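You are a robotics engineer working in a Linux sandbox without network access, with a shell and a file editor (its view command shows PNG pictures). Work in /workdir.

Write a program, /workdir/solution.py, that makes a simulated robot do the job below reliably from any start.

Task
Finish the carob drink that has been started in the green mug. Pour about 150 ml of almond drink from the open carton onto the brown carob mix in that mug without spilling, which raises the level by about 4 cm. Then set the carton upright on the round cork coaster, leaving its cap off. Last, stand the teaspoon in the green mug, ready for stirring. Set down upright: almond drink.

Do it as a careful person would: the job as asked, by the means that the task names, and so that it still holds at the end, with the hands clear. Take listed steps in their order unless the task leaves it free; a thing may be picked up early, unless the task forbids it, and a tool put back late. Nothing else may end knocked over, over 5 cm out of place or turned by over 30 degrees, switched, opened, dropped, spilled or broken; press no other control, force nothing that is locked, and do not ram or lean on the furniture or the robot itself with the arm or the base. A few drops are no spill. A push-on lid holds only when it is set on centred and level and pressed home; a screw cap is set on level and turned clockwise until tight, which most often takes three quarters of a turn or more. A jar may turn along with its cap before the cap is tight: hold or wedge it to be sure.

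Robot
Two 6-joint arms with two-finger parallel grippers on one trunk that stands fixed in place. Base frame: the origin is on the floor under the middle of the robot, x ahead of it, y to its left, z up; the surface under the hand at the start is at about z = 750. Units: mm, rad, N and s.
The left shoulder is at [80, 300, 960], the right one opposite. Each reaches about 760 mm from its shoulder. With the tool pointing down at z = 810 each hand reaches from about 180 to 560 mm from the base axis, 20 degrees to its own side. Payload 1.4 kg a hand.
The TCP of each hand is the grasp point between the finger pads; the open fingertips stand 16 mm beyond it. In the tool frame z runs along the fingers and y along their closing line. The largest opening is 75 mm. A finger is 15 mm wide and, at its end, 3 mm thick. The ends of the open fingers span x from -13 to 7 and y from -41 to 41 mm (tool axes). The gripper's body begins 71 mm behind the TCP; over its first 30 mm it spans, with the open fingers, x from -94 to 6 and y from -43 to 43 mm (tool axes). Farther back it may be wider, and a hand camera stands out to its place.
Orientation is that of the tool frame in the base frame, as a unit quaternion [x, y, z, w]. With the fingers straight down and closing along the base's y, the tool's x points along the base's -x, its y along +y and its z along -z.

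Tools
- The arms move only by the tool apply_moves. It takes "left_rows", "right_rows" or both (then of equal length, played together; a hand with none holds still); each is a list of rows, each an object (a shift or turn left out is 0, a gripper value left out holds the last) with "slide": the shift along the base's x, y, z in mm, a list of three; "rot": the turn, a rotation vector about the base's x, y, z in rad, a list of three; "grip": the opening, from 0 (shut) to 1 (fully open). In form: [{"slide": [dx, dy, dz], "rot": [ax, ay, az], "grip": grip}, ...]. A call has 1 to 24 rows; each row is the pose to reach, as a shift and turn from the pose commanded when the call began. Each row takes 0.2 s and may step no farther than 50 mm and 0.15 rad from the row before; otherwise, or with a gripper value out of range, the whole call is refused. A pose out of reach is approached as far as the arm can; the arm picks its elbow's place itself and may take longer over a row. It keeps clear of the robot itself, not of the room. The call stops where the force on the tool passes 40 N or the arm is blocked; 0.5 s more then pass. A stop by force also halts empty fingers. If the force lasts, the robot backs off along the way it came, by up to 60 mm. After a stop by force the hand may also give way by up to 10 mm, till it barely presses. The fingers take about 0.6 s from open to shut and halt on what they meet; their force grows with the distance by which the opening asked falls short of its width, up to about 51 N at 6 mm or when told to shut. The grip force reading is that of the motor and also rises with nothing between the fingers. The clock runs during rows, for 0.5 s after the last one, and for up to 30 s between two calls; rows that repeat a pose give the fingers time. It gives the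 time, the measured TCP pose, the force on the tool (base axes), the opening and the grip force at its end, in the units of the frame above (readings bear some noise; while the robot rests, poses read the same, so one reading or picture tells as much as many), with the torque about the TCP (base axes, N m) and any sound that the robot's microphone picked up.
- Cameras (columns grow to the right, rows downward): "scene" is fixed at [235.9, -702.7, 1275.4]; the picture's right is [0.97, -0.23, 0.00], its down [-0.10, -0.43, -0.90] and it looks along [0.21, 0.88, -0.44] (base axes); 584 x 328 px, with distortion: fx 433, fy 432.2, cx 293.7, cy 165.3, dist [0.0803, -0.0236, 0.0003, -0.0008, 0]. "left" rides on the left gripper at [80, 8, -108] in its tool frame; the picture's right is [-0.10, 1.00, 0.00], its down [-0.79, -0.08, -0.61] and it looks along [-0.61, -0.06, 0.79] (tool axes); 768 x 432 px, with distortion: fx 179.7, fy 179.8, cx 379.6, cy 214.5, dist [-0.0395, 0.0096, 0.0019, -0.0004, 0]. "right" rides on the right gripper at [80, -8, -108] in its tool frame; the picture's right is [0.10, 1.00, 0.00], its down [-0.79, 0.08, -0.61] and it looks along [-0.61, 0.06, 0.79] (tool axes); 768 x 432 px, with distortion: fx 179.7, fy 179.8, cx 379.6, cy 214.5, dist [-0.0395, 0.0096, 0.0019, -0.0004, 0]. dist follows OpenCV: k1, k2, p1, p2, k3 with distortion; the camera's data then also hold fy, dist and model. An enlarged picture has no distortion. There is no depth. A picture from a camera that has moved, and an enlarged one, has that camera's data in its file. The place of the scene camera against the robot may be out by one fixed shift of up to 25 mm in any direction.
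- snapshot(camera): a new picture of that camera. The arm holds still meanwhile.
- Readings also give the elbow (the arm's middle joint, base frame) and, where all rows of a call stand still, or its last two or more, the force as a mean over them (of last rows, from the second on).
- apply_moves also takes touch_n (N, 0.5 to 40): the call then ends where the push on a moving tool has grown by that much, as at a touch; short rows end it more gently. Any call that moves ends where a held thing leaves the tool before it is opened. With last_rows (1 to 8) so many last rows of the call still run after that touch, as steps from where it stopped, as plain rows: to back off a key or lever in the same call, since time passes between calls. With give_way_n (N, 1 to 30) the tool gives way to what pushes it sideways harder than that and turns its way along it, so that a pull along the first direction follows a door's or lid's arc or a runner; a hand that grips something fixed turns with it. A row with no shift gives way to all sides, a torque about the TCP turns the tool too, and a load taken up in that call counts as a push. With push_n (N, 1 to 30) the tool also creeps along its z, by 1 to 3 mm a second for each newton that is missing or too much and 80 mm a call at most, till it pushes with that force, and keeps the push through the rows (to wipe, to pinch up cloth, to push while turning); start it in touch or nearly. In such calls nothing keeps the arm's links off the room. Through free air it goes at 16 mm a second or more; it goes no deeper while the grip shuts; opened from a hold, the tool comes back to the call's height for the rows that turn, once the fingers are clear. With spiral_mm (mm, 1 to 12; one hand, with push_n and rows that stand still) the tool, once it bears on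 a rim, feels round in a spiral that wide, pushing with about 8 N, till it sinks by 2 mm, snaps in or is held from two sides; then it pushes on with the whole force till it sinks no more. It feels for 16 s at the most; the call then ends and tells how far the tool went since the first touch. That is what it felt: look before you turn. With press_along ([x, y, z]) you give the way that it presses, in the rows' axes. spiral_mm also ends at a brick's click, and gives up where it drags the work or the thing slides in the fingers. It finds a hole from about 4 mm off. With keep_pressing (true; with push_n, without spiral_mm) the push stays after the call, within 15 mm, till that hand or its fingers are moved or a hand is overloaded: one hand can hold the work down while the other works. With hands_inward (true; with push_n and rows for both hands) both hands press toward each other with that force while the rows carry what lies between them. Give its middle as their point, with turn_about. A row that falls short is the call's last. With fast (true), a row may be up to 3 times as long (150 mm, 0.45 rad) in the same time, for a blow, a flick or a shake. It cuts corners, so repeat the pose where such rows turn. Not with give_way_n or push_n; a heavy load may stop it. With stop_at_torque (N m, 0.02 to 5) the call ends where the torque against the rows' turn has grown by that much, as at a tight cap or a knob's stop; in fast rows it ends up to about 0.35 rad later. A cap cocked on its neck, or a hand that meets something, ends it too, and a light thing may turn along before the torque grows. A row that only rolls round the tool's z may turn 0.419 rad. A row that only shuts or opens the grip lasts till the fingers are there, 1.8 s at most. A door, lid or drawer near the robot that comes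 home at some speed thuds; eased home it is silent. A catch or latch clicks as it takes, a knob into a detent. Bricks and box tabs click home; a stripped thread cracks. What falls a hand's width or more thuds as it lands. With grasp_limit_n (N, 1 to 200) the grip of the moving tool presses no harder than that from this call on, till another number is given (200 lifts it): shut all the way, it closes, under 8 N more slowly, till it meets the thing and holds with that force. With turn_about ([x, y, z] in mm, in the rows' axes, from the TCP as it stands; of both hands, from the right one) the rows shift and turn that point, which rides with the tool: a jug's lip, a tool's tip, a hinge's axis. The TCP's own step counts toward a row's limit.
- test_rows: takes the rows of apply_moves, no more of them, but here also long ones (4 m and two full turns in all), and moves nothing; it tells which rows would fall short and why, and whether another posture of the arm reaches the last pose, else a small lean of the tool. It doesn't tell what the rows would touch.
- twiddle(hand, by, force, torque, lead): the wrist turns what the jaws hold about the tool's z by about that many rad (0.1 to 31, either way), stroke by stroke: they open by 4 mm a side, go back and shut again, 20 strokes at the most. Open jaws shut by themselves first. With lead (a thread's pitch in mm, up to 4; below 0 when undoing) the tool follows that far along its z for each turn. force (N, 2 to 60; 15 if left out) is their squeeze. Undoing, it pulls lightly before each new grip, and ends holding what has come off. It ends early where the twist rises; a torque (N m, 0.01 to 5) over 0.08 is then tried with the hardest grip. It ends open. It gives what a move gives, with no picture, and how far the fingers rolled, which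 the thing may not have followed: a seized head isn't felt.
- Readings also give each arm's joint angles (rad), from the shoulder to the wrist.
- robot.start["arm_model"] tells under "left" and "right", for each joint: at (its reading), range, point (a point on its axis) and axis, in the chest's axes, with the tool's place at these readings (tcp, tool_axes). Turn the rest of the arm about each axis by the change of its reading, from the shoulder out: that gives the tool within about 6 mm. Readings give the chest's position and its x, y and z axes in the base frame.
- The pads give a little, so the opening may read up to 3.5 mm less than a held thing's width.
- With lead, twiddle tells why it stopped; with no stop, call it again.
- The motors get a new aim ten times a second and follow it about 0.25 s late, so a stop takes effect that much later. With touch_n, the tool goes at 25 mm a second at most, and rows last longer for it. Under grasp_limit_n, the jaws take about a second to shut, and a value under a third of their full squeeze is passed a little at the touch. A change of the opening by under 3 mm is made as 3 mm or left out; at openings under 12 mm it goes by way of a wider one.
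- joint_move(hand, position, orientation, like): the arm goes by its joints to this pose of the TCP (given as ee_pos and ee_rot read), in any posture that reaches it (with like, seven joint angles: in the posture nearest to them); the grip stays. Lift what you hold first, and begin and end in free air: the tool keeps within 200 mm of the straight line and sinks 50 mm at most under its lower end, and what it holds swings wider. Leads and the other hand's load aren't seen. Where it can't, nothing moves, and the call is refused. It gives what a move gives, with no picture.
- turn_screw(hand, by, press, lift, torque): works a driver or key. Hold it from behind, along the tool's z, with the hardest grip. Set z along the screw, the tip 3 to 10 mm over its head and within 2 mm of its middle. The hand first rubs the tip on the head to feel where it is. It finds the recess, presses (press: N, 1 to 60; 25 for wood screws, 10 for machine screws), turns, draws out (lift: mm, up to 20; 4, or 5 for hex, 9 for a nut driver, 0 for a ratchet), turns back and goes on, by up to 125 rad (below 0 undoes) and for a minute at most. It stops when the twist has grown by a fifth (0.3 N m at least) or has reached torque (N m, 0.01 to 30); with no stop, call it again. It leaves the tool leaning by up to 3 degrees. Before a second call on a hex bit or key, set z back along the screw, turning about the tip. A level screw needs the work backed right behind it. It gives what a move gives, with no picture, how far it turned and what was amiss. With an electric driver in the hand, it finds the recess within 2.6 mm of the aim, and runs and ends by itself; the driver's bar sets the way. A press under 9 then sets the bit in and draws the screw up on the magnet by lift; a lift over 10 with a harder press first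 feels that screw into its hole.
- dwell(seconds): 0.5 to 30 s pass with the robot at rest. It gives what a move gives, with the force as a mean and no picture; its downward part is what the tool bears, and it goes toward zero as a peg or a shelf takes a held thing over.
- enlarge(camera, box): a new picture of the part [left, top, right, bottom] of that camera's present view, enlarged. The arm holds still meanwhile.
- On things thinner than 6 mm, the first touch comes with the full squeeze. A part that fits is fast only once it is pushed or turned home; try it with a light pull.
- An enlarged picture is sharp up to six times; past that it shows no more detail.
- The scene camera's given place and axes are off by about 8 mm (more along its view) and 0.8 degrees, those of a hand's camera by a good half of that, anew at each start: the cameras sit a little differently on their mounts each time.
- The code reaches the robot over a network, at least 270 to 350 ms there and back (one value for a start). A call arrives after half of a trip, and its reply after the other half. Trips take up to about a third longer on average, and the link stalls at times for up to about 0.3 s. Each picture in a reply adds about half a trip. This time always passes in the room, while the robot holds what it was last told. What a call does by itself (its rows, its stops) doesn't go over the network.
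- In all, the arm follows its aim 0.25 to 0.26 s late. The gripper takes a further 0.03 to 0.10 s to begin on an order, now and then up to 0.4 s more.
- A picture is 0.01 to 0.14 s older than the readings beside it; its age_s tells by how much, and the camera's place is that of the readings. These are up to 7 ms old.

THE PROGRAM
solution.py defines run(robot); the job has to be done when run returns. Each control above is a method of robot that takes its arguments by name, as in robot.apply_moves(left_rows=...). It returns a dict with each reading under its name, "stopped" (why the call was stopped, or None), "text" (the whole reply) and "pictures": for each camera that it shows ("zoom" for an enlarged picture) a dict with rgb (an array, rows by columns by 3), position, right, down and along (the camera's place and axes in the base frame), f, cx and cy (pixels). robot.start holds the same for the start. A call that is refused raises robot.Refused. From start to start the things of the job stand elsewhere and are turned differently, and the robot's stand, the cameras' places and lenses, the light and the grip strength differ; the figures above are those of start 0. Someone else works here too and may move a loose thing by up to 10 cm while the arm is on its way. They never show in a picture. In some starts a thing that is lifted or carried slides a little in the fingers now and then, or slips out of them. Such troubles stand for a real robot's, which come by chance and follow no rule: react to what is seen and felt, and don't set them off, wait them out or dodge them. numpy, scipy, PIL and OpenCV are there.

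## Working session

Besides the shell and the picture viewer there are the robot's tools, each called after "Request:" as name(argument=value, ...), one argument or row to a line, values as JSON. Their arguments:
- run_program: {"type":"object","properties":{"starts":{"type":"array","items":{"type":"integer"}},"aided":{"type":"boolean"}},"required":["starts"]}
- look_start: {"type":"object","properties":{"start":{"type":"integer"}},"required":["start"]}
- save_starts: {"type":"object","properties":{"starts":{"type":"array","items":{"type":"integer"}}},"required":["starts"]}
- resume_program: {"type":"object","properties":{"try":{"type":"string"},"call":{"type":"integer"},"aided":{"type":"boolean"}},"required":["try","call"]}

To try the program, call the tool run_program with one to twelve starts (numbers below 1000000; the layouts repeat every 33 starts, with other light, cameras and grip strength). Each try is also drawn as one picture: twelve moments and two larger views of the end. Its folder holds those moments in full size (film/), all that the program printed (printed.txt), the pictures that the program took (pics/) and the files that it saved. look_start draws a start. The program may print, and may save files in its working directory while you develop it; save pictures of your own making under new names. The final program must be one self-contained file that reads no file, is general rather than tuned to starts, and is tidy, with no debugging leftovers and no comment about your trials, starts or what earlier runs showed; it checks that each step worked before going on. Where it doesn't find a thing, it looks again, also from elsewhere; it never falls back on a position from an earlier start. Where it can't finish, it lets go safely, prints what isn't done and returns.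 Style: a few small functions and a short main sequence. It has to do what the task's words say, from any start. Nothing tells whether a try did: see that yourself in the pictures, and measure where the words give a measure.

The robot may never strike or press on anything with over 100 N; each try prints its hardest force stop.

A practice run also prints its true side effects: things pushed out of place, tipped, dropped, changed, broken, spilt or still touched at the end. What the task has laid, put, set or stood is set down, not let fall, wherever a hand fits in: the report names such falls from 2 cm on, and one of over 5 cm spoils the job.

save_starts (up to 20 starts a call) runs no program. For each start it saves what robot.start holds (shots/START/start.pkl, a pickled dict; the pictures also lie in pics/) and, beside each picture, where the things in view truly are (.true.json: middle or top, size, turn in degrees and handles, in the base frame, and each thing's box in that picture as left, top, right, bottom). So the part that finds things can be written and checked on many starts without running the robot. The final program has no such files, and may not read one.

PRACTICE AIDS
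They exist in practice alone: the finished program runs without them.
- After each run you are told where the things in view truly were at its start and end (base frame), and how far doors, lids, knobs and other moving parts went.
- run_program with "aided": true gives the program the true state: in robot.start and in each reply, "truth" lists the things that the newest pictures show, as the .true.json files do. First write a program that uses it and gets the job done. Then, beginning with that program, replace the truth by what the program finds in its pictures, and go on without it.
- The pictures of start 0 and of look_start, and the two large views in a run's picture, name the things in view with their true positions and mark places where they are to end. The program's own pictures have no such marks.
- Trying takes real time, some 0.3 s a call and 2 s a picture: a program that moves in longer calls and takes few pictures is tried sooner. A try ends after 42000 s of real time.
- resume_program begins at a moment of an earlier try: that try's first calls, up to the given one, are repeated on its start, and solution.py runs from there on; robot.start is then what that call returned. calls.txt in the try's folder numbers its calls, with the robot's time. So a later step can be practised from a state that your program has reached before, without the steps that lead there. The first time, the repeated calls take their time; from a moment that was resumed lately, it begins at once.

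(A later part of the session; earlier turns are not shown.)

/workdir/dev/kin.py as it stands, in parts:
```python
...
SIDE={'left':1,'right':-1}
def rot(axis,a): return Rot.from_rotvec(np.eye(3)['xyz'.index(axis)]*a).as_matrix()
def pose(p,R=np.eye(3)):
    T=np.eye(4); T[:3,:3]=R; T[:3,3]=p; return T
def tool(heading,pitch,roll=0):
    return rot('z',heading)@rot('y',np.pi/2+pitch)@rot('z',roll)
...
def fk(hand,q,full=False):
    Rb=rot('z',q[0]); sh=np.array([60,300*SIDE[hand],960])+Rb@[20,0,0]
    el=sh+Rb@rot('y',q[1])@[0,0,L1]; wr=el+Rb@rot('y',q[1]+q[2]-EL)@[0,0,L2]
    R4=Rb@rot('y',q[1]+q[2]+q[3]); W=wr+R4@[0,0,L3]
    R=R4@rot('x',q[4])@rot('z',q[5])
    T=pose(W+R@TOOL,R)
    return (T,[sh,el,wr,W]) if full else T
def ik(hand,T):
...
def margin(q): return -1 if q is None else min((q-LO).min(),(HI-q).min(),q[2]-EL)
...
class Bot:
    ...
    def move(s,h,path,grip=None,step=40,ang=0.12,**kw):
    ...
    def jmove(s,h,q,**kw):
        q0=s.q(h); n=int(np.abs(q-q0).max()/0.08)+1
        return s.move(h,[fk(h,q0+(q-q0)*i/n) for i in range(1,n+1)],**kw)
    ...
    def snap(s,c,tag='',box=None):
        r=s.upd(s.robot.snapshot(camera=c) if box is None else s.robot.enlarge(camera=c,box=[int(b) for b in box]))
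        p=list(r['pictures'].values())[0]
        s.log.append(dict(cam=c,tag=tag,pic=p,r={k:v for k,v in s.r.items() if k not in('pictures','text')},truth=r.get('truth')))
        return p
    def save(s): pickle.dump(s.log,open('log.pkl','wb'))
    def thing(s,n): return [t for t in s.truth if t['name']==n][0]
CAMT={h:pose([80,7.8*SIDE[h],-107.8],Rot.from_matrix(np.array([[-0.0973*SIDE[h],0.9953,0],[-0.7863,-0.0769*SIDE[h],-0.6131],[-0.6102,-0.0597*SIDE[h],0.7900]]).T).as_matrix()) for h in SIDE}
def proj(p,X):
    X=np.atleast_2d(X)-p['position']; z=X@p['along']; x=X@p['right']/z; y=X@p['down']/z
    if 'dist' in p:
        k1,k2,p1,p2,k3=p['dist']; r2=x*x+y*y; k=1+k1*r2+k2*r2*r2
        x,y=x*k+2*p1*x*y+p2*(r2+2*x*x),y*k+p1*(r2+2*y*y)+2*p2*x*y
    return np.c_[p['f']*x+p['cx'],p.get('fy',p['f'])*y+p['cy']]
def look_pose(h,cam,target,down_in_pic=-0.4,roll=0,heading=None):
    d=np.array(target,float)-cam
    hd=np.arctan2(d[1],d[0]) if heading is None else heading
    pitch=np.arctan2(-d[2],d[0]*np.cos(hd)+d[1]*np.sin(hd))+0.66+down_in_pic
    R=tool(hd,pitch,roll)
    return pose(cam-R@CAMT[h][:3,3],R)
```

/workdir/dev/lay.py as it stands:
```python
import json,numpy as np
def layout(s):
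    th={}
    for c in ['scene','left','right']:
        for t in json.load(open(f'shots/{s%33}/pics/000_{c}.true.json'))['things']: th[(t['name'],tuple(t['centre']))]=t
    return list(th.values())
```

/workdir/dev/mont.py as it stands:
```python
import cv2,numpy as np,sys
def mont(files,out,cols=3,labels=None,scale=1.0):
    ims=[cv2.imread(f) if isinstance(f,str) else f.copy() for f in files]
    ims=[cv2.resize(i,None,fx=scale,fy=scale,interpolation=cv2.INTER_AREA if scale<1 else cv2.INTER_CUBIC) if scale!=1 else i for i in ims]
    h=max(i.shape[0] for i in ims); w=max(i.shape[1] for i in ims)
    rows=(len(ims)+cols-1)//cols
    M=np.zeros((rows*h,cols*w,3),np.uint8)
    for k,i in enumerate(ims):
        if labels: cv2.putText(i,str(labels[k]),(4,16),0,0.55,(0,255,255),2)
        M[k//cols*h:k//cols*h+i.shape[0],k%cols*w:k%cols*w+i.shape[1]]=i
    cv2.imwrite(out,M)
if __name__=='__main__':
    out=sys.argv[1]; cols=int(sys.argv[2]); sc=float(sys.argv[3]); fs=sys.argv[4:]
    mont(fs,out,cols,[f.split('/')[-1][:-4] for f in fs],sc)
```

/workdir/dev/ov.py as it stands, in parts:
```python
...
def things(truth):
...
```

```bash
cd /workdir; cat > dev/errfit.py <<'E'
import sys; sys.path.insert(0,'dev')
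from ov import *
from scipy.optimize import least_squares
def axes(h,q):
    T,(sh,el,wr,W)=fk(h,q,True); Rb=rot('z',q[0]); R4=Rb@rot('y',q[1]+q[2]+q[3])
    ax=np.array([[0,0,1],Rb[:,1],Rb[:,1],Rb[:,1],R4[:,0],T[:3,2]]); pt=np.array([[60,300*SIDE[h],960],sh,el,wr,W,W])
    return T,ax,pt
def tau(h,q):
    T,ax,pt=axes(h,q); m=[(1.24,(pt[1]+pt[2])/2,1),(0.85,(pt[2]+pt[3])/2,2),(0.46,(pt[3]+pt[4])/2,3),(0.35,pt[4]+T[:3,2]*20,4),(0.55,pt[4]+T[:3,:3]@[5,0,85],5)]
    return np.array([sum(np.cross(c-pt[j],[0,0,-9.81*k])@ax[j] for k,c,i in m if i>=j) for j in range(6)])/1000
def model(name,h,d,x):
    q=d['q']; T,ax,pt=d['ax']; p=d['pic']; C=pose(p['position'],np.c_[p['right'],p['down'],p['along']])
    Tt=C@np.linalg.inv(CAMT[h]); tcp=Tt[:3,3]
    dq=x[:6].copy(); k=12
    if 'g' in name: dq+=np.r_[0,x[k:k+5]]*d['tau']*[1,.1,.1,1,1,5]; k+=5
    if 's' in name: dq+=np.r_[0,x[k:k+5]]*np.tanh(d['tau']/0.05); k+=5
    rv=dq@ax; J=np.cross(ax,tcp-pt); dp=dq@J
    if 'P' in name: dp=dp+x[k:k+6]@J; k+=6
    if 'b' in name: dp=dp+x[k:k+3]*200; k+=3
    Tn=pose(tcp+dp,Rot.from_rotvec(rv).as_matrix()@Tt[:3,:3])
    Cn=Tn@CAMT[h]@pose(x[6:9]*200,Rot.from_rotvec(x[9:12]).as_matrix())
    q=dict(p); q['position']=Cn[:3,3]; q['right'],q['down'],q['along']=Cn[:3,:3].T
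    if 'f' in name: q['f']=p['f']*(1+x[k]); q['fy']=p['fy']*(1+x[k])
    return q
def npar(name): return 12+5*('g' in name)+5*('s' in name)+6*('P' in name)+3*('b' in name)+('f' in name)
if __name__=='__main__':
  np.set_printoptions(linewidth=200,suppress=True,precision=1)
  for run in sys.argv[2:]:
    D=pickle.load(open(run+'/true.pkl','rb'))
    for h in SIDE:
        ds=[d for d in D if d['hand']==h and d['cnt'].min()>15]
        for d in ds: d['ax']=axes(h,d['q']); d['tau']=tau(h,d['q'])
        own=np.sqrt(np.mean([d['med']**2 for d in ds]))
        for name in sys.argv[1].split(','):
            def f(x): return np.concatenate([((proj(model(name,h,d,x),d['E'][:,:3])-d['E'][:,3:5])*d['E'][:,5:7]).sum(1) for d in ds]+[x*10])
            r=least_squares(f,np.zeros(npar(name)),loss='soft_l1',f_scale=0.7,x_scale=0.01)
            print(run[-7:],h[0],len(ds),f'{name:5s} own {own:.2f} med {np.median(abs(r.fun)):.2f} cost {r.cost:.0f}','dq',np.degrees(r.x[:6]),'cam',r.x[6:9]*200,np.degrees(r.x[9:12]),np.degrees(r.x[12:]))
E
python3 dev/errfit.py 0,P,b,g,s,f,Pbf runs/005_start3 runs/005_start8 runs/005_start14 runs/005_start21
```

```text
_start3 l 13 0     own 0.57 med 0.85 cost 670 dq [  0.3   0.    0.1  -0.1   0.5 -22.4] cam [50.9  7.3  3.1] [ -0.2 -15.2  20.4] []
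_start3 l 13 P     own 0.57 med 0.83 cost 651 dq [ 0.3  0.   0.3 -0.2  0.3 -1.1] cam [21.  -4.3 -5.9] [-0.2 -2.2  3.6] [  0.2  -0.2   0.1  -0.5   0.9 -20.9]
_start3 l 13 b     own 0.57 med 0.83 cost 658 dq [  0.3   0.1   0.3  -0.2   0.5 -12.7] cam [30.9  0.5 -2.6] [-0.2 -9.3 12.8] [ 0.2 -0.2  0.4]
_start3 l 13 g     own 0.57 med 0.80 cost 639 dq [ 0.1  0.2 -0.3 -0.1  0.3 -9.8] cam [24.7 -1.5 -3.4] [-0.2 -7.5 10.5] [-0.2  0.3  0.1 -0.1  3.9]
_start3 l 13 s     own 0.57 med 0.82 cost 647 dq [  0.2   0.    0.   -0.    0.4 -17.3] cam [41.   2.9 -0.3] [ -0.2 -12.1  16.4] [ 0.   0.  -0.1 -0.   0.9]
_start3 l 13 f     own 0.57 med 0.85 cost 665 dq [  0.3  -0.    0.1  -0.1   0.5 -24.6] cam [55.2  8.6  5.7] [ -0.4 -16.6  22.2] [-0.4]
_start3 l 13 Pbf   own 0.57 med 0.83 cost 638 dq [ 0.2  0.   0.4 -0.3  0.2 -4.1] cam [20.7 -4.2 -3.5] [-0.5 -4.   5.9] [  0.2  -0.1   0.2  -0.4   1.  -11.5   0.    0.1   0.5  -0.5]
_start3 r 14 0     own 0.60 med 0.93 cost 971 dq [  0.8   0.5  -0.    2.7   3.6 -18.7] cam [30.5  7.9  0.2] [ -0.4 -10.9  14.6] []
_start3 r 14 P     own 0.60 med 0.84 cost 744 dq [ 0.8  0.8  0.9  1.5  4.1 -8. ] cam [-24.5  -6.7  -8.8] [-0.5 -3.9  6.5] [-1.2 -0.6 -0.6 -0.1 -3.9 37.8]
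_start3 r 14 b     own 0.60 med 0.75 cost 757 dq [ 1.1  0.1  0.5  3.   3.6 -7.5] cam [  8.4  -1.5 -11.7] [-0.7 -4.2  5.7] [4.2 1.2 0.8]
_start3 r 14 g     own 0.60 med 0.93 cost 877 dq [  0.7   2.5  -2.7   3.9   3.7 -11.8] cam [18.5  0.8 -6.5] [-0.7 -6.9  9.3] [-1.1  0.9 -0.3 -0.6  5.9]
_start3 r 14 s     own 0.60 med 0.94 cost 906 dq [  0.7   0.4  -0.4   1.5   3.7 -17.8] cam [31.2  5.5 -1.7] [ -0.5 -10.5  14. ] [ 0.4 -0.4  1.5 -0.1  1.3]
_start3 r 14 f     own 0.60 med 0.93 cost 971 dq [  0.8   0.5  -0.    2.7   3.6 -18.6] cam [30.2  7.8  0. ] [ -0.4 -10.8  14.5] [0.]
_start3 r 14 Pbf   own 0.60 med 0.75 cost 646 dq [ 1.1  0.6  1.   1.8  4.1 -0.5] cam [-15.4  -2.6 -12.7] [-0.5  0.4  0.5] [-0.8 -0.7 -0.3  0.4 -3.   6.7  3.6  0.4  0.6  0.4]
_start8 l 8 0     own 0.38 med 0.73 cost 525 dq [ 0.2  1.1 -0.6  4.3  1.5 35.4] cam [-58.6  30.1  27.9] [ -0.5  20.  -24.8] []
_start8 l 8 P     own 0.38 med 0.65 cost 414 dq [-0.4  1.6 -0.   3.5 -0.4 -2.3] cam [ 7.9  5.9 11.3] [-0.8 -3.1  4.6] [ 1.8  0.2 -1.4  1.4  4.9 -0. ]
_start8 l 8 b     own 0.38 med 0.55 cost 339 dq [-0.4  1.1  0.3  4.2  0.4  6.9] cam [-15.1  -0.6  -2. ] [-1.3  2.9 -2.4] [5.1 0.5 1.1]
_start8 l 8 g     own 0.38 med 0.72 cost 474 dq [ 0.2  2.4  0.2  3.8  1.  17.4] cam [-32.3  16.6   8.6] [ -0.6   9.1 -10.5] [-0.9 -0.7 -0.8 -2.4  0.8]
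_start8 l 8 s     own 0.38 med 0.71 cost 453 dq [ 0.3  0.7  0.1  1.5  1.1 23.5] cam [-42.9  20.9  13.1] [ -0.3  12.9 -15.4] [ 0.7  0.1  1.6 -0.5  0.4]
_start8 l 8 f     own 0.38 med 0.74 cost 524 dq [ 0.3  1.  -0.5  4.2  1.5 37. ] cam [-60.4  31.8  30. ] [ -0.5  21.1 -26.1] [-0.2]
_start8 l 8 Pbf   own 0.38 med 0.55 cost 325 dq [-0.2  1.2  0.9  3.4 -0.6 -8. ] cam [-6.  -0.9 -1.6] [-1.2 -6.7  9.3] [-0.4 -0.4 -0.7  1.1  0.9 35.3  5.4 -0.1  0.9 -0.2]
_start8 r 12 0     own 0.44 med 0.82 cost 591 dq [-2.4 -0.8  1.4  1.5 -4.9 10.5] cam [-17.4   1.3   4.6] [ 0.2  5.2 -6.6] []
_start8 r 12 P     own 0.44 med 0.81 cost 577 dq [-2.4 -0.1  1.1  1.  -5.1  9.7] cam [-5.1 -0.6  2.8] [ 0.1  4.5 -5.9] [ -0.1  -0.7   0.5   0.3   0.9 -12.6]
_start8 r 12 b     own 0.44 med 0.79 cost 505 dq [-1.3 -0.6  1.6  1.3 -4.6 10.2] cam [-16.9   0.6   3.9] [ 0.2  5.1 -6.2] [ 2.  -2.8  1. ]
_start8 r 12 g     own 0.44 med 0.72 cost 525 dq [-2.5 -1.1  0.8  1.6 -5.   0.2] cam [ 5.  -4.8  3.1] [-0.1 -1.2  1.6] [0.9 0.1 0.2 0.7 3. ]
_start8 r 12 s     own 0.44 med 0.70 cost 515 dq [-2.5 -0.3  0.5  1.4 -5.2  5.1] cam [-6.4 -3.8  2.4] [-0.1  1.9 -2.3] [-0.3  0.5  0.3  0.4  0.6]
_start8 r 12 f     own 0.44 med 0.82 cost 590 dq [-2.4 -0.8  1.5  1.4 -4.9 10.5] cam [-17.6   1.3   4.7] [ 0.2  5.3 -6.6] [-0.]
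_start8 r 12 Pbf   own 0.44 med 0.73 cost 466 dq [-1.1  0.1  0.8  1.3 -4.7  4.7] cam [13.6 -0.9  0.1] [ 0.1  1.5 -1.6] [  0.4  -0.2   0.5   1.    0.5 -24.1   2.6  -3.3   1.8   0.2]
start14 l 13 0     own 0.48 med 0.80 cost 675 dq [-0.3 -0.1  0.3 -0.9 -1.   5. ] cam [-14.1   1.3  -6. ] [-0.4  4.5 -5.9] []
start14 l 13 P     own 0.48 med 0.82 cost 651 dq [ -0.3  -0.2  -0.1  -0.6  -1.1 -11.1] cam [-26.1  -0.5  -8.1] [-0.2 -5.5  6.7] [-0.   0.2  0.3 -0.2  0.4 63. ]
start14 l 13 b     own 0.48 med 0.78 cost 634 dq [-0.2  0.3  0.3 -1.3 -0.9 -3. ] cam [ 3.  -1.3 -4.6] [-0.3 -0.4  0.4] [-1.4  0.2  1. ]
start14 l 13 g     own 0.48 med 0.80 cost 609 dq [-0.3 -0.2  1.  -1.2 -1.1  6.2] cam [-17.8   2.7  -8. ] [-0.4  5.3 -6.9] [ 0.9 -1.  -0.2 -0.9  3.3]
start14 l 13 s     own 0.48 med 0.79 cost 660 dq [-0.4  0.   0.1  3.1 -1.   0.5] cam [-4.3 -0.3 -7.4] [-0.4  1.8 -2.4] [ 0.   0.1 -3.9 -0.   0.7]
start14 l 13 f     own 0.48 med 0.78 cost 667 dq [-0.3  0.   0.2 -0.8 -1.   1.3] cam [-5.8  1.  -8.2] [-0.2  2.2 -3. ] [0.4]
start14 l 13 Pbf   own 0.48 med 0.74 cost 620 dq [ -0.4  -0.2   0.1  -0.8  -1.1 -14.7] cam [ 9.1  1.  -4.9] [-0.  -7.6  9.6] [-0.1  0.2  0.5 -0.4  0.5 26.  -1.   0.8  1.   0.3]
start14 r 13 0     own 0.55 med 0.95 cost 744 dq [  0.6  -1.4   1.6  -2.9   0.8 -31.3] cam [67.4 18.6  7.7] [  0.1 -20.8  26.9] []
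start14 r 13 P     own 0.55 med 0.81 cost 625 dq [ 0.5 -1.  -0.4 -1.4  0.6 -8. ] cam [-44.9 -12.7 -18.7] [ 0.2 -6.6  8.7] [ 0.   0.3  0.9 -0.  -0.5 88.9]
start14 r 13 b     own 0.55 med 0.69 cost 545 dq [ 0.2 -0.5  0.9 -3.2  0.1 -7.4] cam [17.8 -0.6 -4.4] [ 0.3 -6.   8. ] [-2.6 -1.5  0.7]
start14 r 13 g     own 0.55 med 0.79 cost 593 dq [ 0.5 -2.2  1.7 -3.   0.1  9.9] cam [-19.8  -1.6  -8.3] [ 0.2  4.4 -5.7] [ 1.  -0.   0.5  0.9  1.7]
start14 r 13 s     own 0.55 med 0.87 cost 688 dq [ 0.5 -0.8  0.9 -3.1  0.4 -9.1] cam [24.8 -1.9 -8. ] [-0.  -7.3  9.4] [-0.8  0.9  0.3  0.1  0.9]
start14 r 13 f     own 0.55 med 0.86 cost 664 dq [  0.7  -1.    1.   -2.5   0.7 -31.4] cam [68.6 22.2  3.4] [  0.5 -20.8  26.9] [1.2]
start14 r 13 Pbf   own 0.55 med 0.64 cost 523 dq [ 0.4 -0.6 -0.1 -1.9  0.2 -8.5] cam [  0.7  -2.7 -10.3] [ 0.5 -6.7  8.8] [-0.   0.3  0.7 -0.9 -0.2 26.9 -1.9 -1.4  0.6  0.6]
start21 l 11 0     own 0.38 med 0.80 cost 622 dq [-0.  -1.1  1.4 -1.6  0.5 -8.4] cam [12.7  6.2 16.6] [-0.5 -5.1  7. ] []
start21 l 11 P     own 0.38 med 0.77 cost 611 dq [-0.1 -0.7  0.4 -1.   0.1 -3.5] cam [-0.5  5.3 15.4] [-0.7 -2.   3.1] [ 0.3 -0.3  0.8 -0.6  1.   5.1]
start21 l 11 b     own 0.38 med 0.67 cost 550 dq [ 0.4 -0.7  1.3 -1.9  0.3  3. ] cam [-7.7  4.1 18.2] [-0.6  1.8 -1.9] [-1.8 -0.9  1.5]
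start21 l 11 g     own 0.38 med 0.71 cost 564 dq [  0.1  -1.7   1.   -1.4   0.7 -19.4] cam [33.5 10.6 21.1] [ -0.4 -12.   15.7] [0.8 0.8 0.  0.8 1.4]
start21 l 11 s     own 0.38 med 0.73 cost 588 dq [  0.1  -0.5   0.7  -1.7   0.8 -27.2] cam [47.1 16.7 23.1] [ -0.5 -16.8  21.9] [-0.5  0.7 -0.1 -0.   0.8]
start21 l 11 f     own 0.38 med 0.72 cost 594 dq [-0.1 -0.7  0.9 -1.3  0.4 -3.5] cam [ 3.4  6.5 13. ] [-0.3 -2.   3.1] [0.9]
start21 l 11 Pbf   own 0.38 med 0.64 cost 532 dq [ 0.4 -0.4  0.3 -1.   0.1 11.6] cam [-22.2   7.2  17.2] [-0.5  7.  -8.8] [ 0.1 -0.1  0.7 -0.7  0.5 -1.4 -1.6 -1.   1.3  0.6]
start21 r 13 0     own 0.50 med 0.74 cost 537 dq [-0.3 -0.5  0.6 -0.  -1.1 30.6] cam [-62.2  15.4  16.6] [ -0.3  19.7 -25.1] []
start21 r 13 P     own 0.50 med 0.73 cost 536 dq [-0.2 -0.2  0.3  0.  -1.1 31. ] cam [-59.8  14.6  15.8] [ -0.3  19.8 -25.3] [-0.  -0.2  0.3 -0.   0.2 -4. ]
start21 r 13 b     own 0.50 med 0.67 cost 516 dq [ 0.2 -0.2  0.3  0.2 -0.9 28.1] cam [-57.5  13.1  12.5] [ -0.3  18.  -22.9] [ 1.2 -0.6  0. ]
start21 r 13 g     own 0.50 med 0.74 cost 516 dq [-0.2 -0.8 -0.5  0.  -1.  10.4] cam [-22.9  -0.4   6.2] [-0.2  7.3 -9.1] [ 0.5  1.6  0.3  0.6 -0. ]
start21 r 13 s     own 0.50 med 0.73 cost 533 dq [-0.4 -0.3  0.4 -0.  -1.2 25. ] cam [-52.1   8.6  12.4] [ -0.3  16.2 -20.7] [-0.3  0.4 -0.   0.1  0.1]
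start21 r 13 f     own 0.50 med 0.73 cost 530 dq [-0.3 -0.4  0.5 -0.  -1.1 29.3] cam [-59.8  13.3  16.5] [ -0.4  18.9 -24. ] [-0.3]
start21 r 13 Pbf   own 0.50 med 0.68 cost 510 dq [ 0.2 -0.1  0.1  0.2 -0.8 26.5] cam [-47.3   9.2  10.6] [ -0.3  17.1 -21.7] [  0.1  -0.2   0.1   0.1  -0.6 -10.9   1.4  -0.8  -0.1  -0.2]
```

```bash
cd /workdir; cat > dev/survey.py <<'E'
import sys; sys.path.insert(0,'dev')
from ov import *
from lay import layout
O=[things(layout(s)) for s in range(33)]
pts=np.array([o['mug'] for o in O]+[o['mug']-[0,0,95] for o in O]+[o['coaster'] for o in O]+[[*o['carton'][:2],941] for o in O])
HANDP=np.array([[0,41,16],[0,-41,16],[6,75,-60],[6,-75,-60],[-94,75,-60],[-94,-75,-60],[95,0,-108],[-44,0,-166]])
rng=np.random.default_rng(0)
def ev(h,q):
    T,J=fk(h,q,True); P=np.r_[HANDP@T[:3,:3].T+T[:3,3],np.array(J[2:])]
    if P[:,2].min()<1020 or (P[:,1]*SIDE[h]).min()<70 or P[:,0].min()<120 or P[:,0].max()>650 or (P[:,1]*SIDE[h]).max()>560: return -1
    C=T@CAMT[h]; Y=(pts-C[:3,3])@C[:3,:3]; 
    if Y[:,2].min()<30: return -1
    u,v=(Y[:,:2]/Y[:,2:]).T; r=np.linalg.norm(Y,axis=1); m=50/Y[:,2]
    vis=(abs(u)+m<1.9)&(v-m>-1.15)&(v+m<1.1)&((v+m<-0.15)|(abs(u)-m>np.minimum(0.95,0.4+v+m)))
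    steep=(C[2,3]-pts[:,2])/r
    return (vis*(np.clip(steep,0,0.7)+0.5)).mean()/1.2
for h in SIDE:
    for name,q5,q6 in [('0',(-.2,.2),(-.3,.3)),('r+',(-.3,.3),(1.0,1.7)),('r-',(-.3,.3),(-1.7,-1.0)),('y+',(.7,1.2),(-1.9,1.9)),('y-',(-1.2,-.7),(-1.9,1.9))]:
        lo=np.array([-1.2,-0.6,0.6,-0.5,q5[0],q6[0]]); hi=np.array([1.2,1.0,2.3,1.42,q5[1],q6[1]])
        Q=rng.uniform(lo,hi,(3000,6)); s=[ev(h,q) for q in Q]; q=Q[np.argmax(s)]; b=max(s)
        for i in range(1500):
            n=np.clip(q+rng.normal(0,0.08,6),lo,hi); e=ev(h,n)
            if e>b: q,b=n,e
        T=fk(h,q); print(h,name,f'{b:.2f}',np.round(q,2).tolist(),'tcp',np.round(T[:3,3]),'cam',np.round((T@CAMT[h])[:3,3]))
E
python3 dev/survey.py
```

```text
left 0 0.98 [-0.15, -0.08, 1.18, 1.42, -0.2, 0.3] tcp [ 356.  302. 1172.] cam [ 234.  329. 1220.]
left r+ 0.99 [-0.09, -0.25, 0.96, 1.19, 0.11, 1.46] tcp [ 359.  297. 1357.] cam [ 275.  397. 1388.]
left r- 1.00 [-0.28, -0.32, 1.17, 1.07, 0.24, -1.58] tcp [ 320.  141. 1339.] cam [ 192.  123. 1375.]
left y+ 1.00 [0.82, -0.08, 0.8, 1.42, 1.2, -1.52] tcp [ 317.  326. 1395.] cam [ 195.  300. 1446.]
left y- 1.00 [-0.59, -0.19, 1.03, 1.26, -0.82, 0.96] tcp [ 340.  289. 1325.] cam [ 216.  335. 1354.]
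right 0 0.95 [0.41, 0.06, 1.07, 1.42, -0.2, 0.3] tcp [ 342. -126. 1163.] cam [ 229. -182. 1210.]
right r+ 0.99 [0.47, -0.15, 0.81, 1.26, -0.27, 1.7] tcp [ 283.  -89. 1380.] cam [ 157.  -99. 1426.]
right r- 0.98 [0.55, -0.05, 0.71, 1.26, 0.3, -1.01] tcp [ 370. -210. 1355.] cam [ 279. -309. 1365.]
right y+ 0.98 [0.93, -0.08, 0.77, 1.32, 0.76, -0.83] tcp [ 322. -181. 1350.] cam [ 221. -269. 1358.]
right y- 1.00 [0.18, 0.15, 0.63, 1.0, -0.72, 1.9] tcp [ 387.  -97. 1418.] cam [ 265. -131. 1462.]
```

```bash
cd /workdir; cat > dev/e3.py <<'E'
SURVEY={'left':[[-0.15,-0.08,1.18,1.4,-0.2,0.3],[0.7,-0.1,0.95,1.4,1.1,-1.4],[-0.28,-0.3,1.3,1.1,0.24,-1.5],[-0.6,-0.19,1.15,1.3,-0.82,0.96]],
 'right':[[0.41,0.06,1.07,1.4,-0.2,0.3],[0.93,-0.08,0.95,1.35,0.76,-0.83],[0.47,-0.15,1.0,1.3,-0.27,1.6],[0.0,0.1,0.95,1.2,-0.85,1.5]]}
AREA=np.array([[x,y,z] for x,y,z in [(280,-160,750),(280,-160,850),(280,400,750),(280,400,950),(760,-100,750),(760,320,750),(680,320,950)]])
SP=np.array([[x,y,750] for x in (190,700) for y in (-380,40)])
def aim(b,h,X,tag):
    C=b.T(h)@CAMT[h]; Y=(X-C[:3,3])@C[:3,:3]; u=Y[:,:2]/np.maximum(Y[:,2:],10)*179.7+[380,215]
    lo=np.clip(u.min(0)-15,0,[768,432]); hi=np.clip(u.max(0)+15,0,[768,432])
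    return b.snap(h,tag,[*lo,*hi])
def run(robot):
    b=Bot(robot)
    for h in SIDE:
        T=b.T(h); b.move(h,[pose([T[0,3],T[1,3],945],T[:3,:3]),pose([T[0,3],T[1,3],1080],tool(np.arctan2(T[1,3]-300*SIDE[h],T[0,3]-60),1.05))])
    b.jmove('right',np.array([-0.3,-0.08,1.18,1.4,0,0]))
    for h in SIDE:
        for i,q in enumerate(SURVEY[h]):
            b.jmove(h,np.array(q)); aim(b,h,AREA,'survey')
            if i==0: b.snap(h,'fingers',[290,160,470,260])
        if h=='left': b.jmove(h,np.array([0.4,-0.08,1.18,1.4,0,0]))
    b.jmove('right',np.array([0.3,-0.15,1.35,1.45,0,0])); aim(b,'right',SP,'spoons')
    t=b.thing('teaspoon'); S=np.array(t['centre']); hd=np.arctan2(S[1]+300,S[0]-60)
    for back,z in ((60,250),(100,260),(150,280),(200,300),(250,300)):
        T=look_pose('right',S+[-back*np.cos(hd),-back*np.sin(hd),z],S,-0.55)
        if margin(ik('right',T))>0.03 and (T@CAMT['right'])[0,3]>150:
            b.jmove('right',ik('right',T)); aim(b,'right',S+np.array([[x,y,0] for x in(-90,90) for y in(-90,90)]),'spoon'); break
    b.save()
E
cat dev/kin.py dev/e3.py > solution.py
```

```text
(no output)
```

Request:
run_program(
  starts=[33,34,35,36],
  aided=true,
)

```text
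start 33: the program ran to its end; ended at 60 s after 28 calls; force stops 0; side effects: none; picture: runs/006_start33/film.png
truly, at the start (base frame, mm): almond drink carton middle [355.0, 241.0, 851.0], turned -66.0 degrees; mug middle [391.0, 78.0, 797.0], turned 162.0 degrees; coaster middle [590.0, 176.0, 753.0], turned 122.0 degrees; teaspoon middle [382.0, -81.0, 757.0], turned -23.0 degrees; lid middle [400.0, 420.0, 755.0], turned -90.0 degrees; lid middle [685.0, 322.0, 849.0], turned -75.0 degrees; kitchen scale tare button middle [522.0, 541.0, 769.0], slid to -0.0 (shut 0.0, open 2.0); carob jar middle [685.0, 322.0, 801.0], turned -75.0 degrees; napkin middle [611.0, -476.0, 752.0], its own corners [[539.0, -391.0, 751.0], [536.0, -403.0, 752.0], [544.0, -400.0, 753.0], [546.0, -399.0, 755.0]], 27% lying open; small dish middle [685.0, -298.0, 763.0], turned -90.0 degrees; kitchen scale middle [605.0, 600.0, 759.0], turned -87.0 degrees; small dish middle [725.0, 87.0, 763.0], turned -90.0 degrees
truly, at the end (base frame, mm): almond drink carton middle [355.0, 241.0, 851.0], turned -66.0 degrees; mug middle [391.0, 78.0, 797.0], turned 162.0 degrees; coaster middle [590.0, 176.0, 753.0], turned 122.0 degrees; teaspoon middle [382.0, -81.0, 757.0], turned -23.0 degrees; small dish middle [725.0, 87.0, 763.0], turned -90.0 degrees; small dish middle [685.0, -298.0, 763.0], turned -90.0 degrees; painted mug middle [800.0, -51.0, 801.0], turned -90.0 degrees; lid middle [400.0, 420.0, 755.0], turned -90.0 degrees
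truly, parts that move: kitchen scale tare button slides from 0 (shut) to 2 (open) mm: -0 at the start, -0 to -0 on the way, -0 at the end

start 34: the program ran to its end; ended at 60 s after 28 calls; force stops 0; side effects: none; picture: runs/006_start34/film.png
truly, at the start (base frame, mm): almond drink carton middle [458.0, 281.0, 851.0], turned 74.0 degrees; mug middle [454.0, -22.0, 797.0], turned -81.0 degrees; coaster middle [587.0, 56.0, 753.0], turned 23.0 degrees; teaspoon middle [406.0, -255.0, 757.0], turned -28.0 degrees; lid middle [450.0, 370.0, 755.0], turned -90.0 degrees; kitchen scale tare button middle [572.0, 491.0, 769.0], slid to -0.0 (shut 0.0, open 2.0); small dish middle [735.0, -341.0, 763.0], turned -90.0 degrees; napkin middle [661.0, -526.0, 752.0], its own corners [[589.0, -441.0, 751.0], [586.0, -453.0, 752.0], [594.0, -450.0, 753.0], [596.0, -449.0, 755.0]], 27% lying open; lid middle [735.0, 279.0, 849.0], turned -75.0 degrees; carob jar middle [735.0, 279.0, 801.0], turned -75.0 degrees; kitchen scale middle [655.0, 550.0, 759.0], turned -87.0 degrees
truly, at the end (base frame, mm): almond drink carton middle [458.0, 281.0, 851.0], turned 74.0 degrees; mug middle [454.0, -22.0, 797.0], turned -81.0 degrees; coaster middle [587.0, 56.0, 753.0], turned 23.0 degrees; teaspoon middle [406.0, -255.0, 757.0], turned -28.0 degrees; small dish middle [735.0, -341.0, 763.0], turned -90.0 degrees; napkin middle [661.0, -526.0, 752.0], its own corners [[589.0, -441.0, 751.0], [586.0, -453.0, 752.0], [594.0, -450.0, 753.0], [596.0, -449.0, 755.0]], 27% lying open; lid middle [450.0, 370.0, 755.0], turned -90.0 degrees
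truly, parts that move: kitchen scale tare button slides from 0 (shut) to 2 (open) mm: -0 at the start, -0 to -0 on the way, -0 at the end

start 35: the program ran to its end; ended at 62 s after 28 calls; force stops 0; side effects: none; picture: runs/006_start35/film.png
truly, at the start (base frame, mm): almond drink carton middle [446.0, 139.0, 851.0], turned 154.0 degrees; mug middle [581.0, 20.0, 797.0], turned 152.0 degrees; coaster middle [605.0, 177.0, 753.0], turned 8.0 degrees; teaspoon middle [327.0, -186.0, 757.0], turned 31.0 degrees; lid middle [400.0, 320.0, 755.0], turned -90.0 degrees; kitchen scale tare button middle [522.0, 441.0, 769.0], slid to -0.0 (shut 0.0, open 2.0); lid middle [685.0, 309.0, 849.0], turned -75.0 degrees; carob jar middle [685.0, 309.0, 801.0], turned -75.0 degrees; small dish middle [685.0, -311.0, 763.0], turned -90.0 degrees; kitchen scale middle [605.0, 500.0, 759.0], turned -87.0 degrees; napkin middle [611.0, -576.0, 752.0], its own corners [[539.0, -491.0, 751.0], [536.0, -503.0, 752.0], [544.0, -500.0, 753.0], [546.0, -499.0, 755.0]], 27% lying open; small dish middle [725.0, 73.0, 763.0], turned -90.0 degrees
truly, at the end (base frame, mm): almond drink carton middle [446.0, 139.0, 851.0], turned 154.0 degrees; mug middle [581.0, 20.0, 797.0], turned 152.0 degrees; coaster middle [605.0, 177.0, 753.0], turned 8.0 degrees; teaspoon middle [327.0, -186.0, 757.0], turned 31.0 degrees; small dish middle [685.0, -311.0, 763.0], turned -90.0 degrees; lid middle [400.0, 320.0, 755.0], turned -90.0 degrees; kitchen scale tare button middle [522.0, 441.0, 769.0], slid to -0.0 (shut 0.0, open 2.0)
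truly, parts that move: kitchen scale tare button slides from 0 (shut) to 2 (open) mm: -0 at the start, -0 to -0 on the way, -0 at the end

start 36: the program ran to its end; ended at 62 s after 28 calls; force stops 0; side effects: none; picture: runs/006_start36/film.png
truly, at the start (base frame, mm): almond drink carton middle [396.0, 209.0, 851.0], turned -100.0 degrees; mug middle [448.0, -50.0, 797.0], turned -113.0 degrees; coaster middle [660.0, 38.0, 753.0], turned -78.0 degrees; teaspoon middle [601.0, -215.0, 757.0], turned 77.0 degrees; lid middle [450.0, 370.0, 755.0], turned -90.0 degrees; kitchen scale tare button middle [572.0, 491.0, 769.0], slid to -0.0 (shut 0.0, open 2.0); lid middle [735.0, 300.0, 849.0], turned -75.0 degrees; carob jar middle [735.0, 300.0, 801.0], turned -75.0 degrees; kitchen scale middle [655.0, 550.0, 759.0], turned -87.0 degrees; small dish middle [735.0, -320.0, 763.0], turned -90.0 degrees; napkin middle [661.0, -526.0, 752.0], its own corners [[589.0, -441.0, 751.0], [586.0, -453.0, 752.0], [594.0, -450.0, 753.0], [596.0, -449.0, 755.0]], 27% lying open; small dish middle [775.0, 65.0, 763.0], turned -90.0 degrees
truly, at the end (base frame, mm): almond drink carton middle [396.0, 209.0, 851.0], turned -100.0 degrees; mug middle [448.0, -50.0, 797.0], turned -113.0 degrees; coaster middle [660.0, 38.0, 753.0], turned -78.0 degrees; teaspoon middle [601.0, -215.0, 757.0], turned 77.0 degrees; small dish middle [735.0, -320.0, 763.0], turned -90.0 degrees; painted mug middle [850.0, -73.0, 801.0], turned -90.0 degrees; napkin middle [661.0, -526.0, 752.0], its own corners [[589.0, -441.0, 751.0], [586.0, -453.0, 752.0], [594.0, -450.0, 753.0], [596.0, -449.0, 755.0]], 27% lying open; small dish middle [775.0, 65.0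, 763.0], turned -90.0 degrees; lid middle [450.0, 370.0, 755.0], turned -90.0 degrees; cereal bowl middle [955.0, -185.0, 784.0], turned -90.0 degrees
truly, parts that move: kitchen scale tare button slides from 0 (shut) to 2 (open) mm: -0 at the start, -0 to -0 on the way, -0 at the end
!! left hand out of reach, approached as far as the arm can row 2 (row 2: joint 4 at its end (1 is at the shoulder); short by 17.0 mm and 0.0 rad)
```

```bash
cd /workdir; python3 dev/mont.py dev/m.png 3 0.75 $(ls runs/006_start33/pics/*zoom.png) $(ls runs/006_start36/pics/*zoom.png | tail -3)
```

```text
(no output)
```

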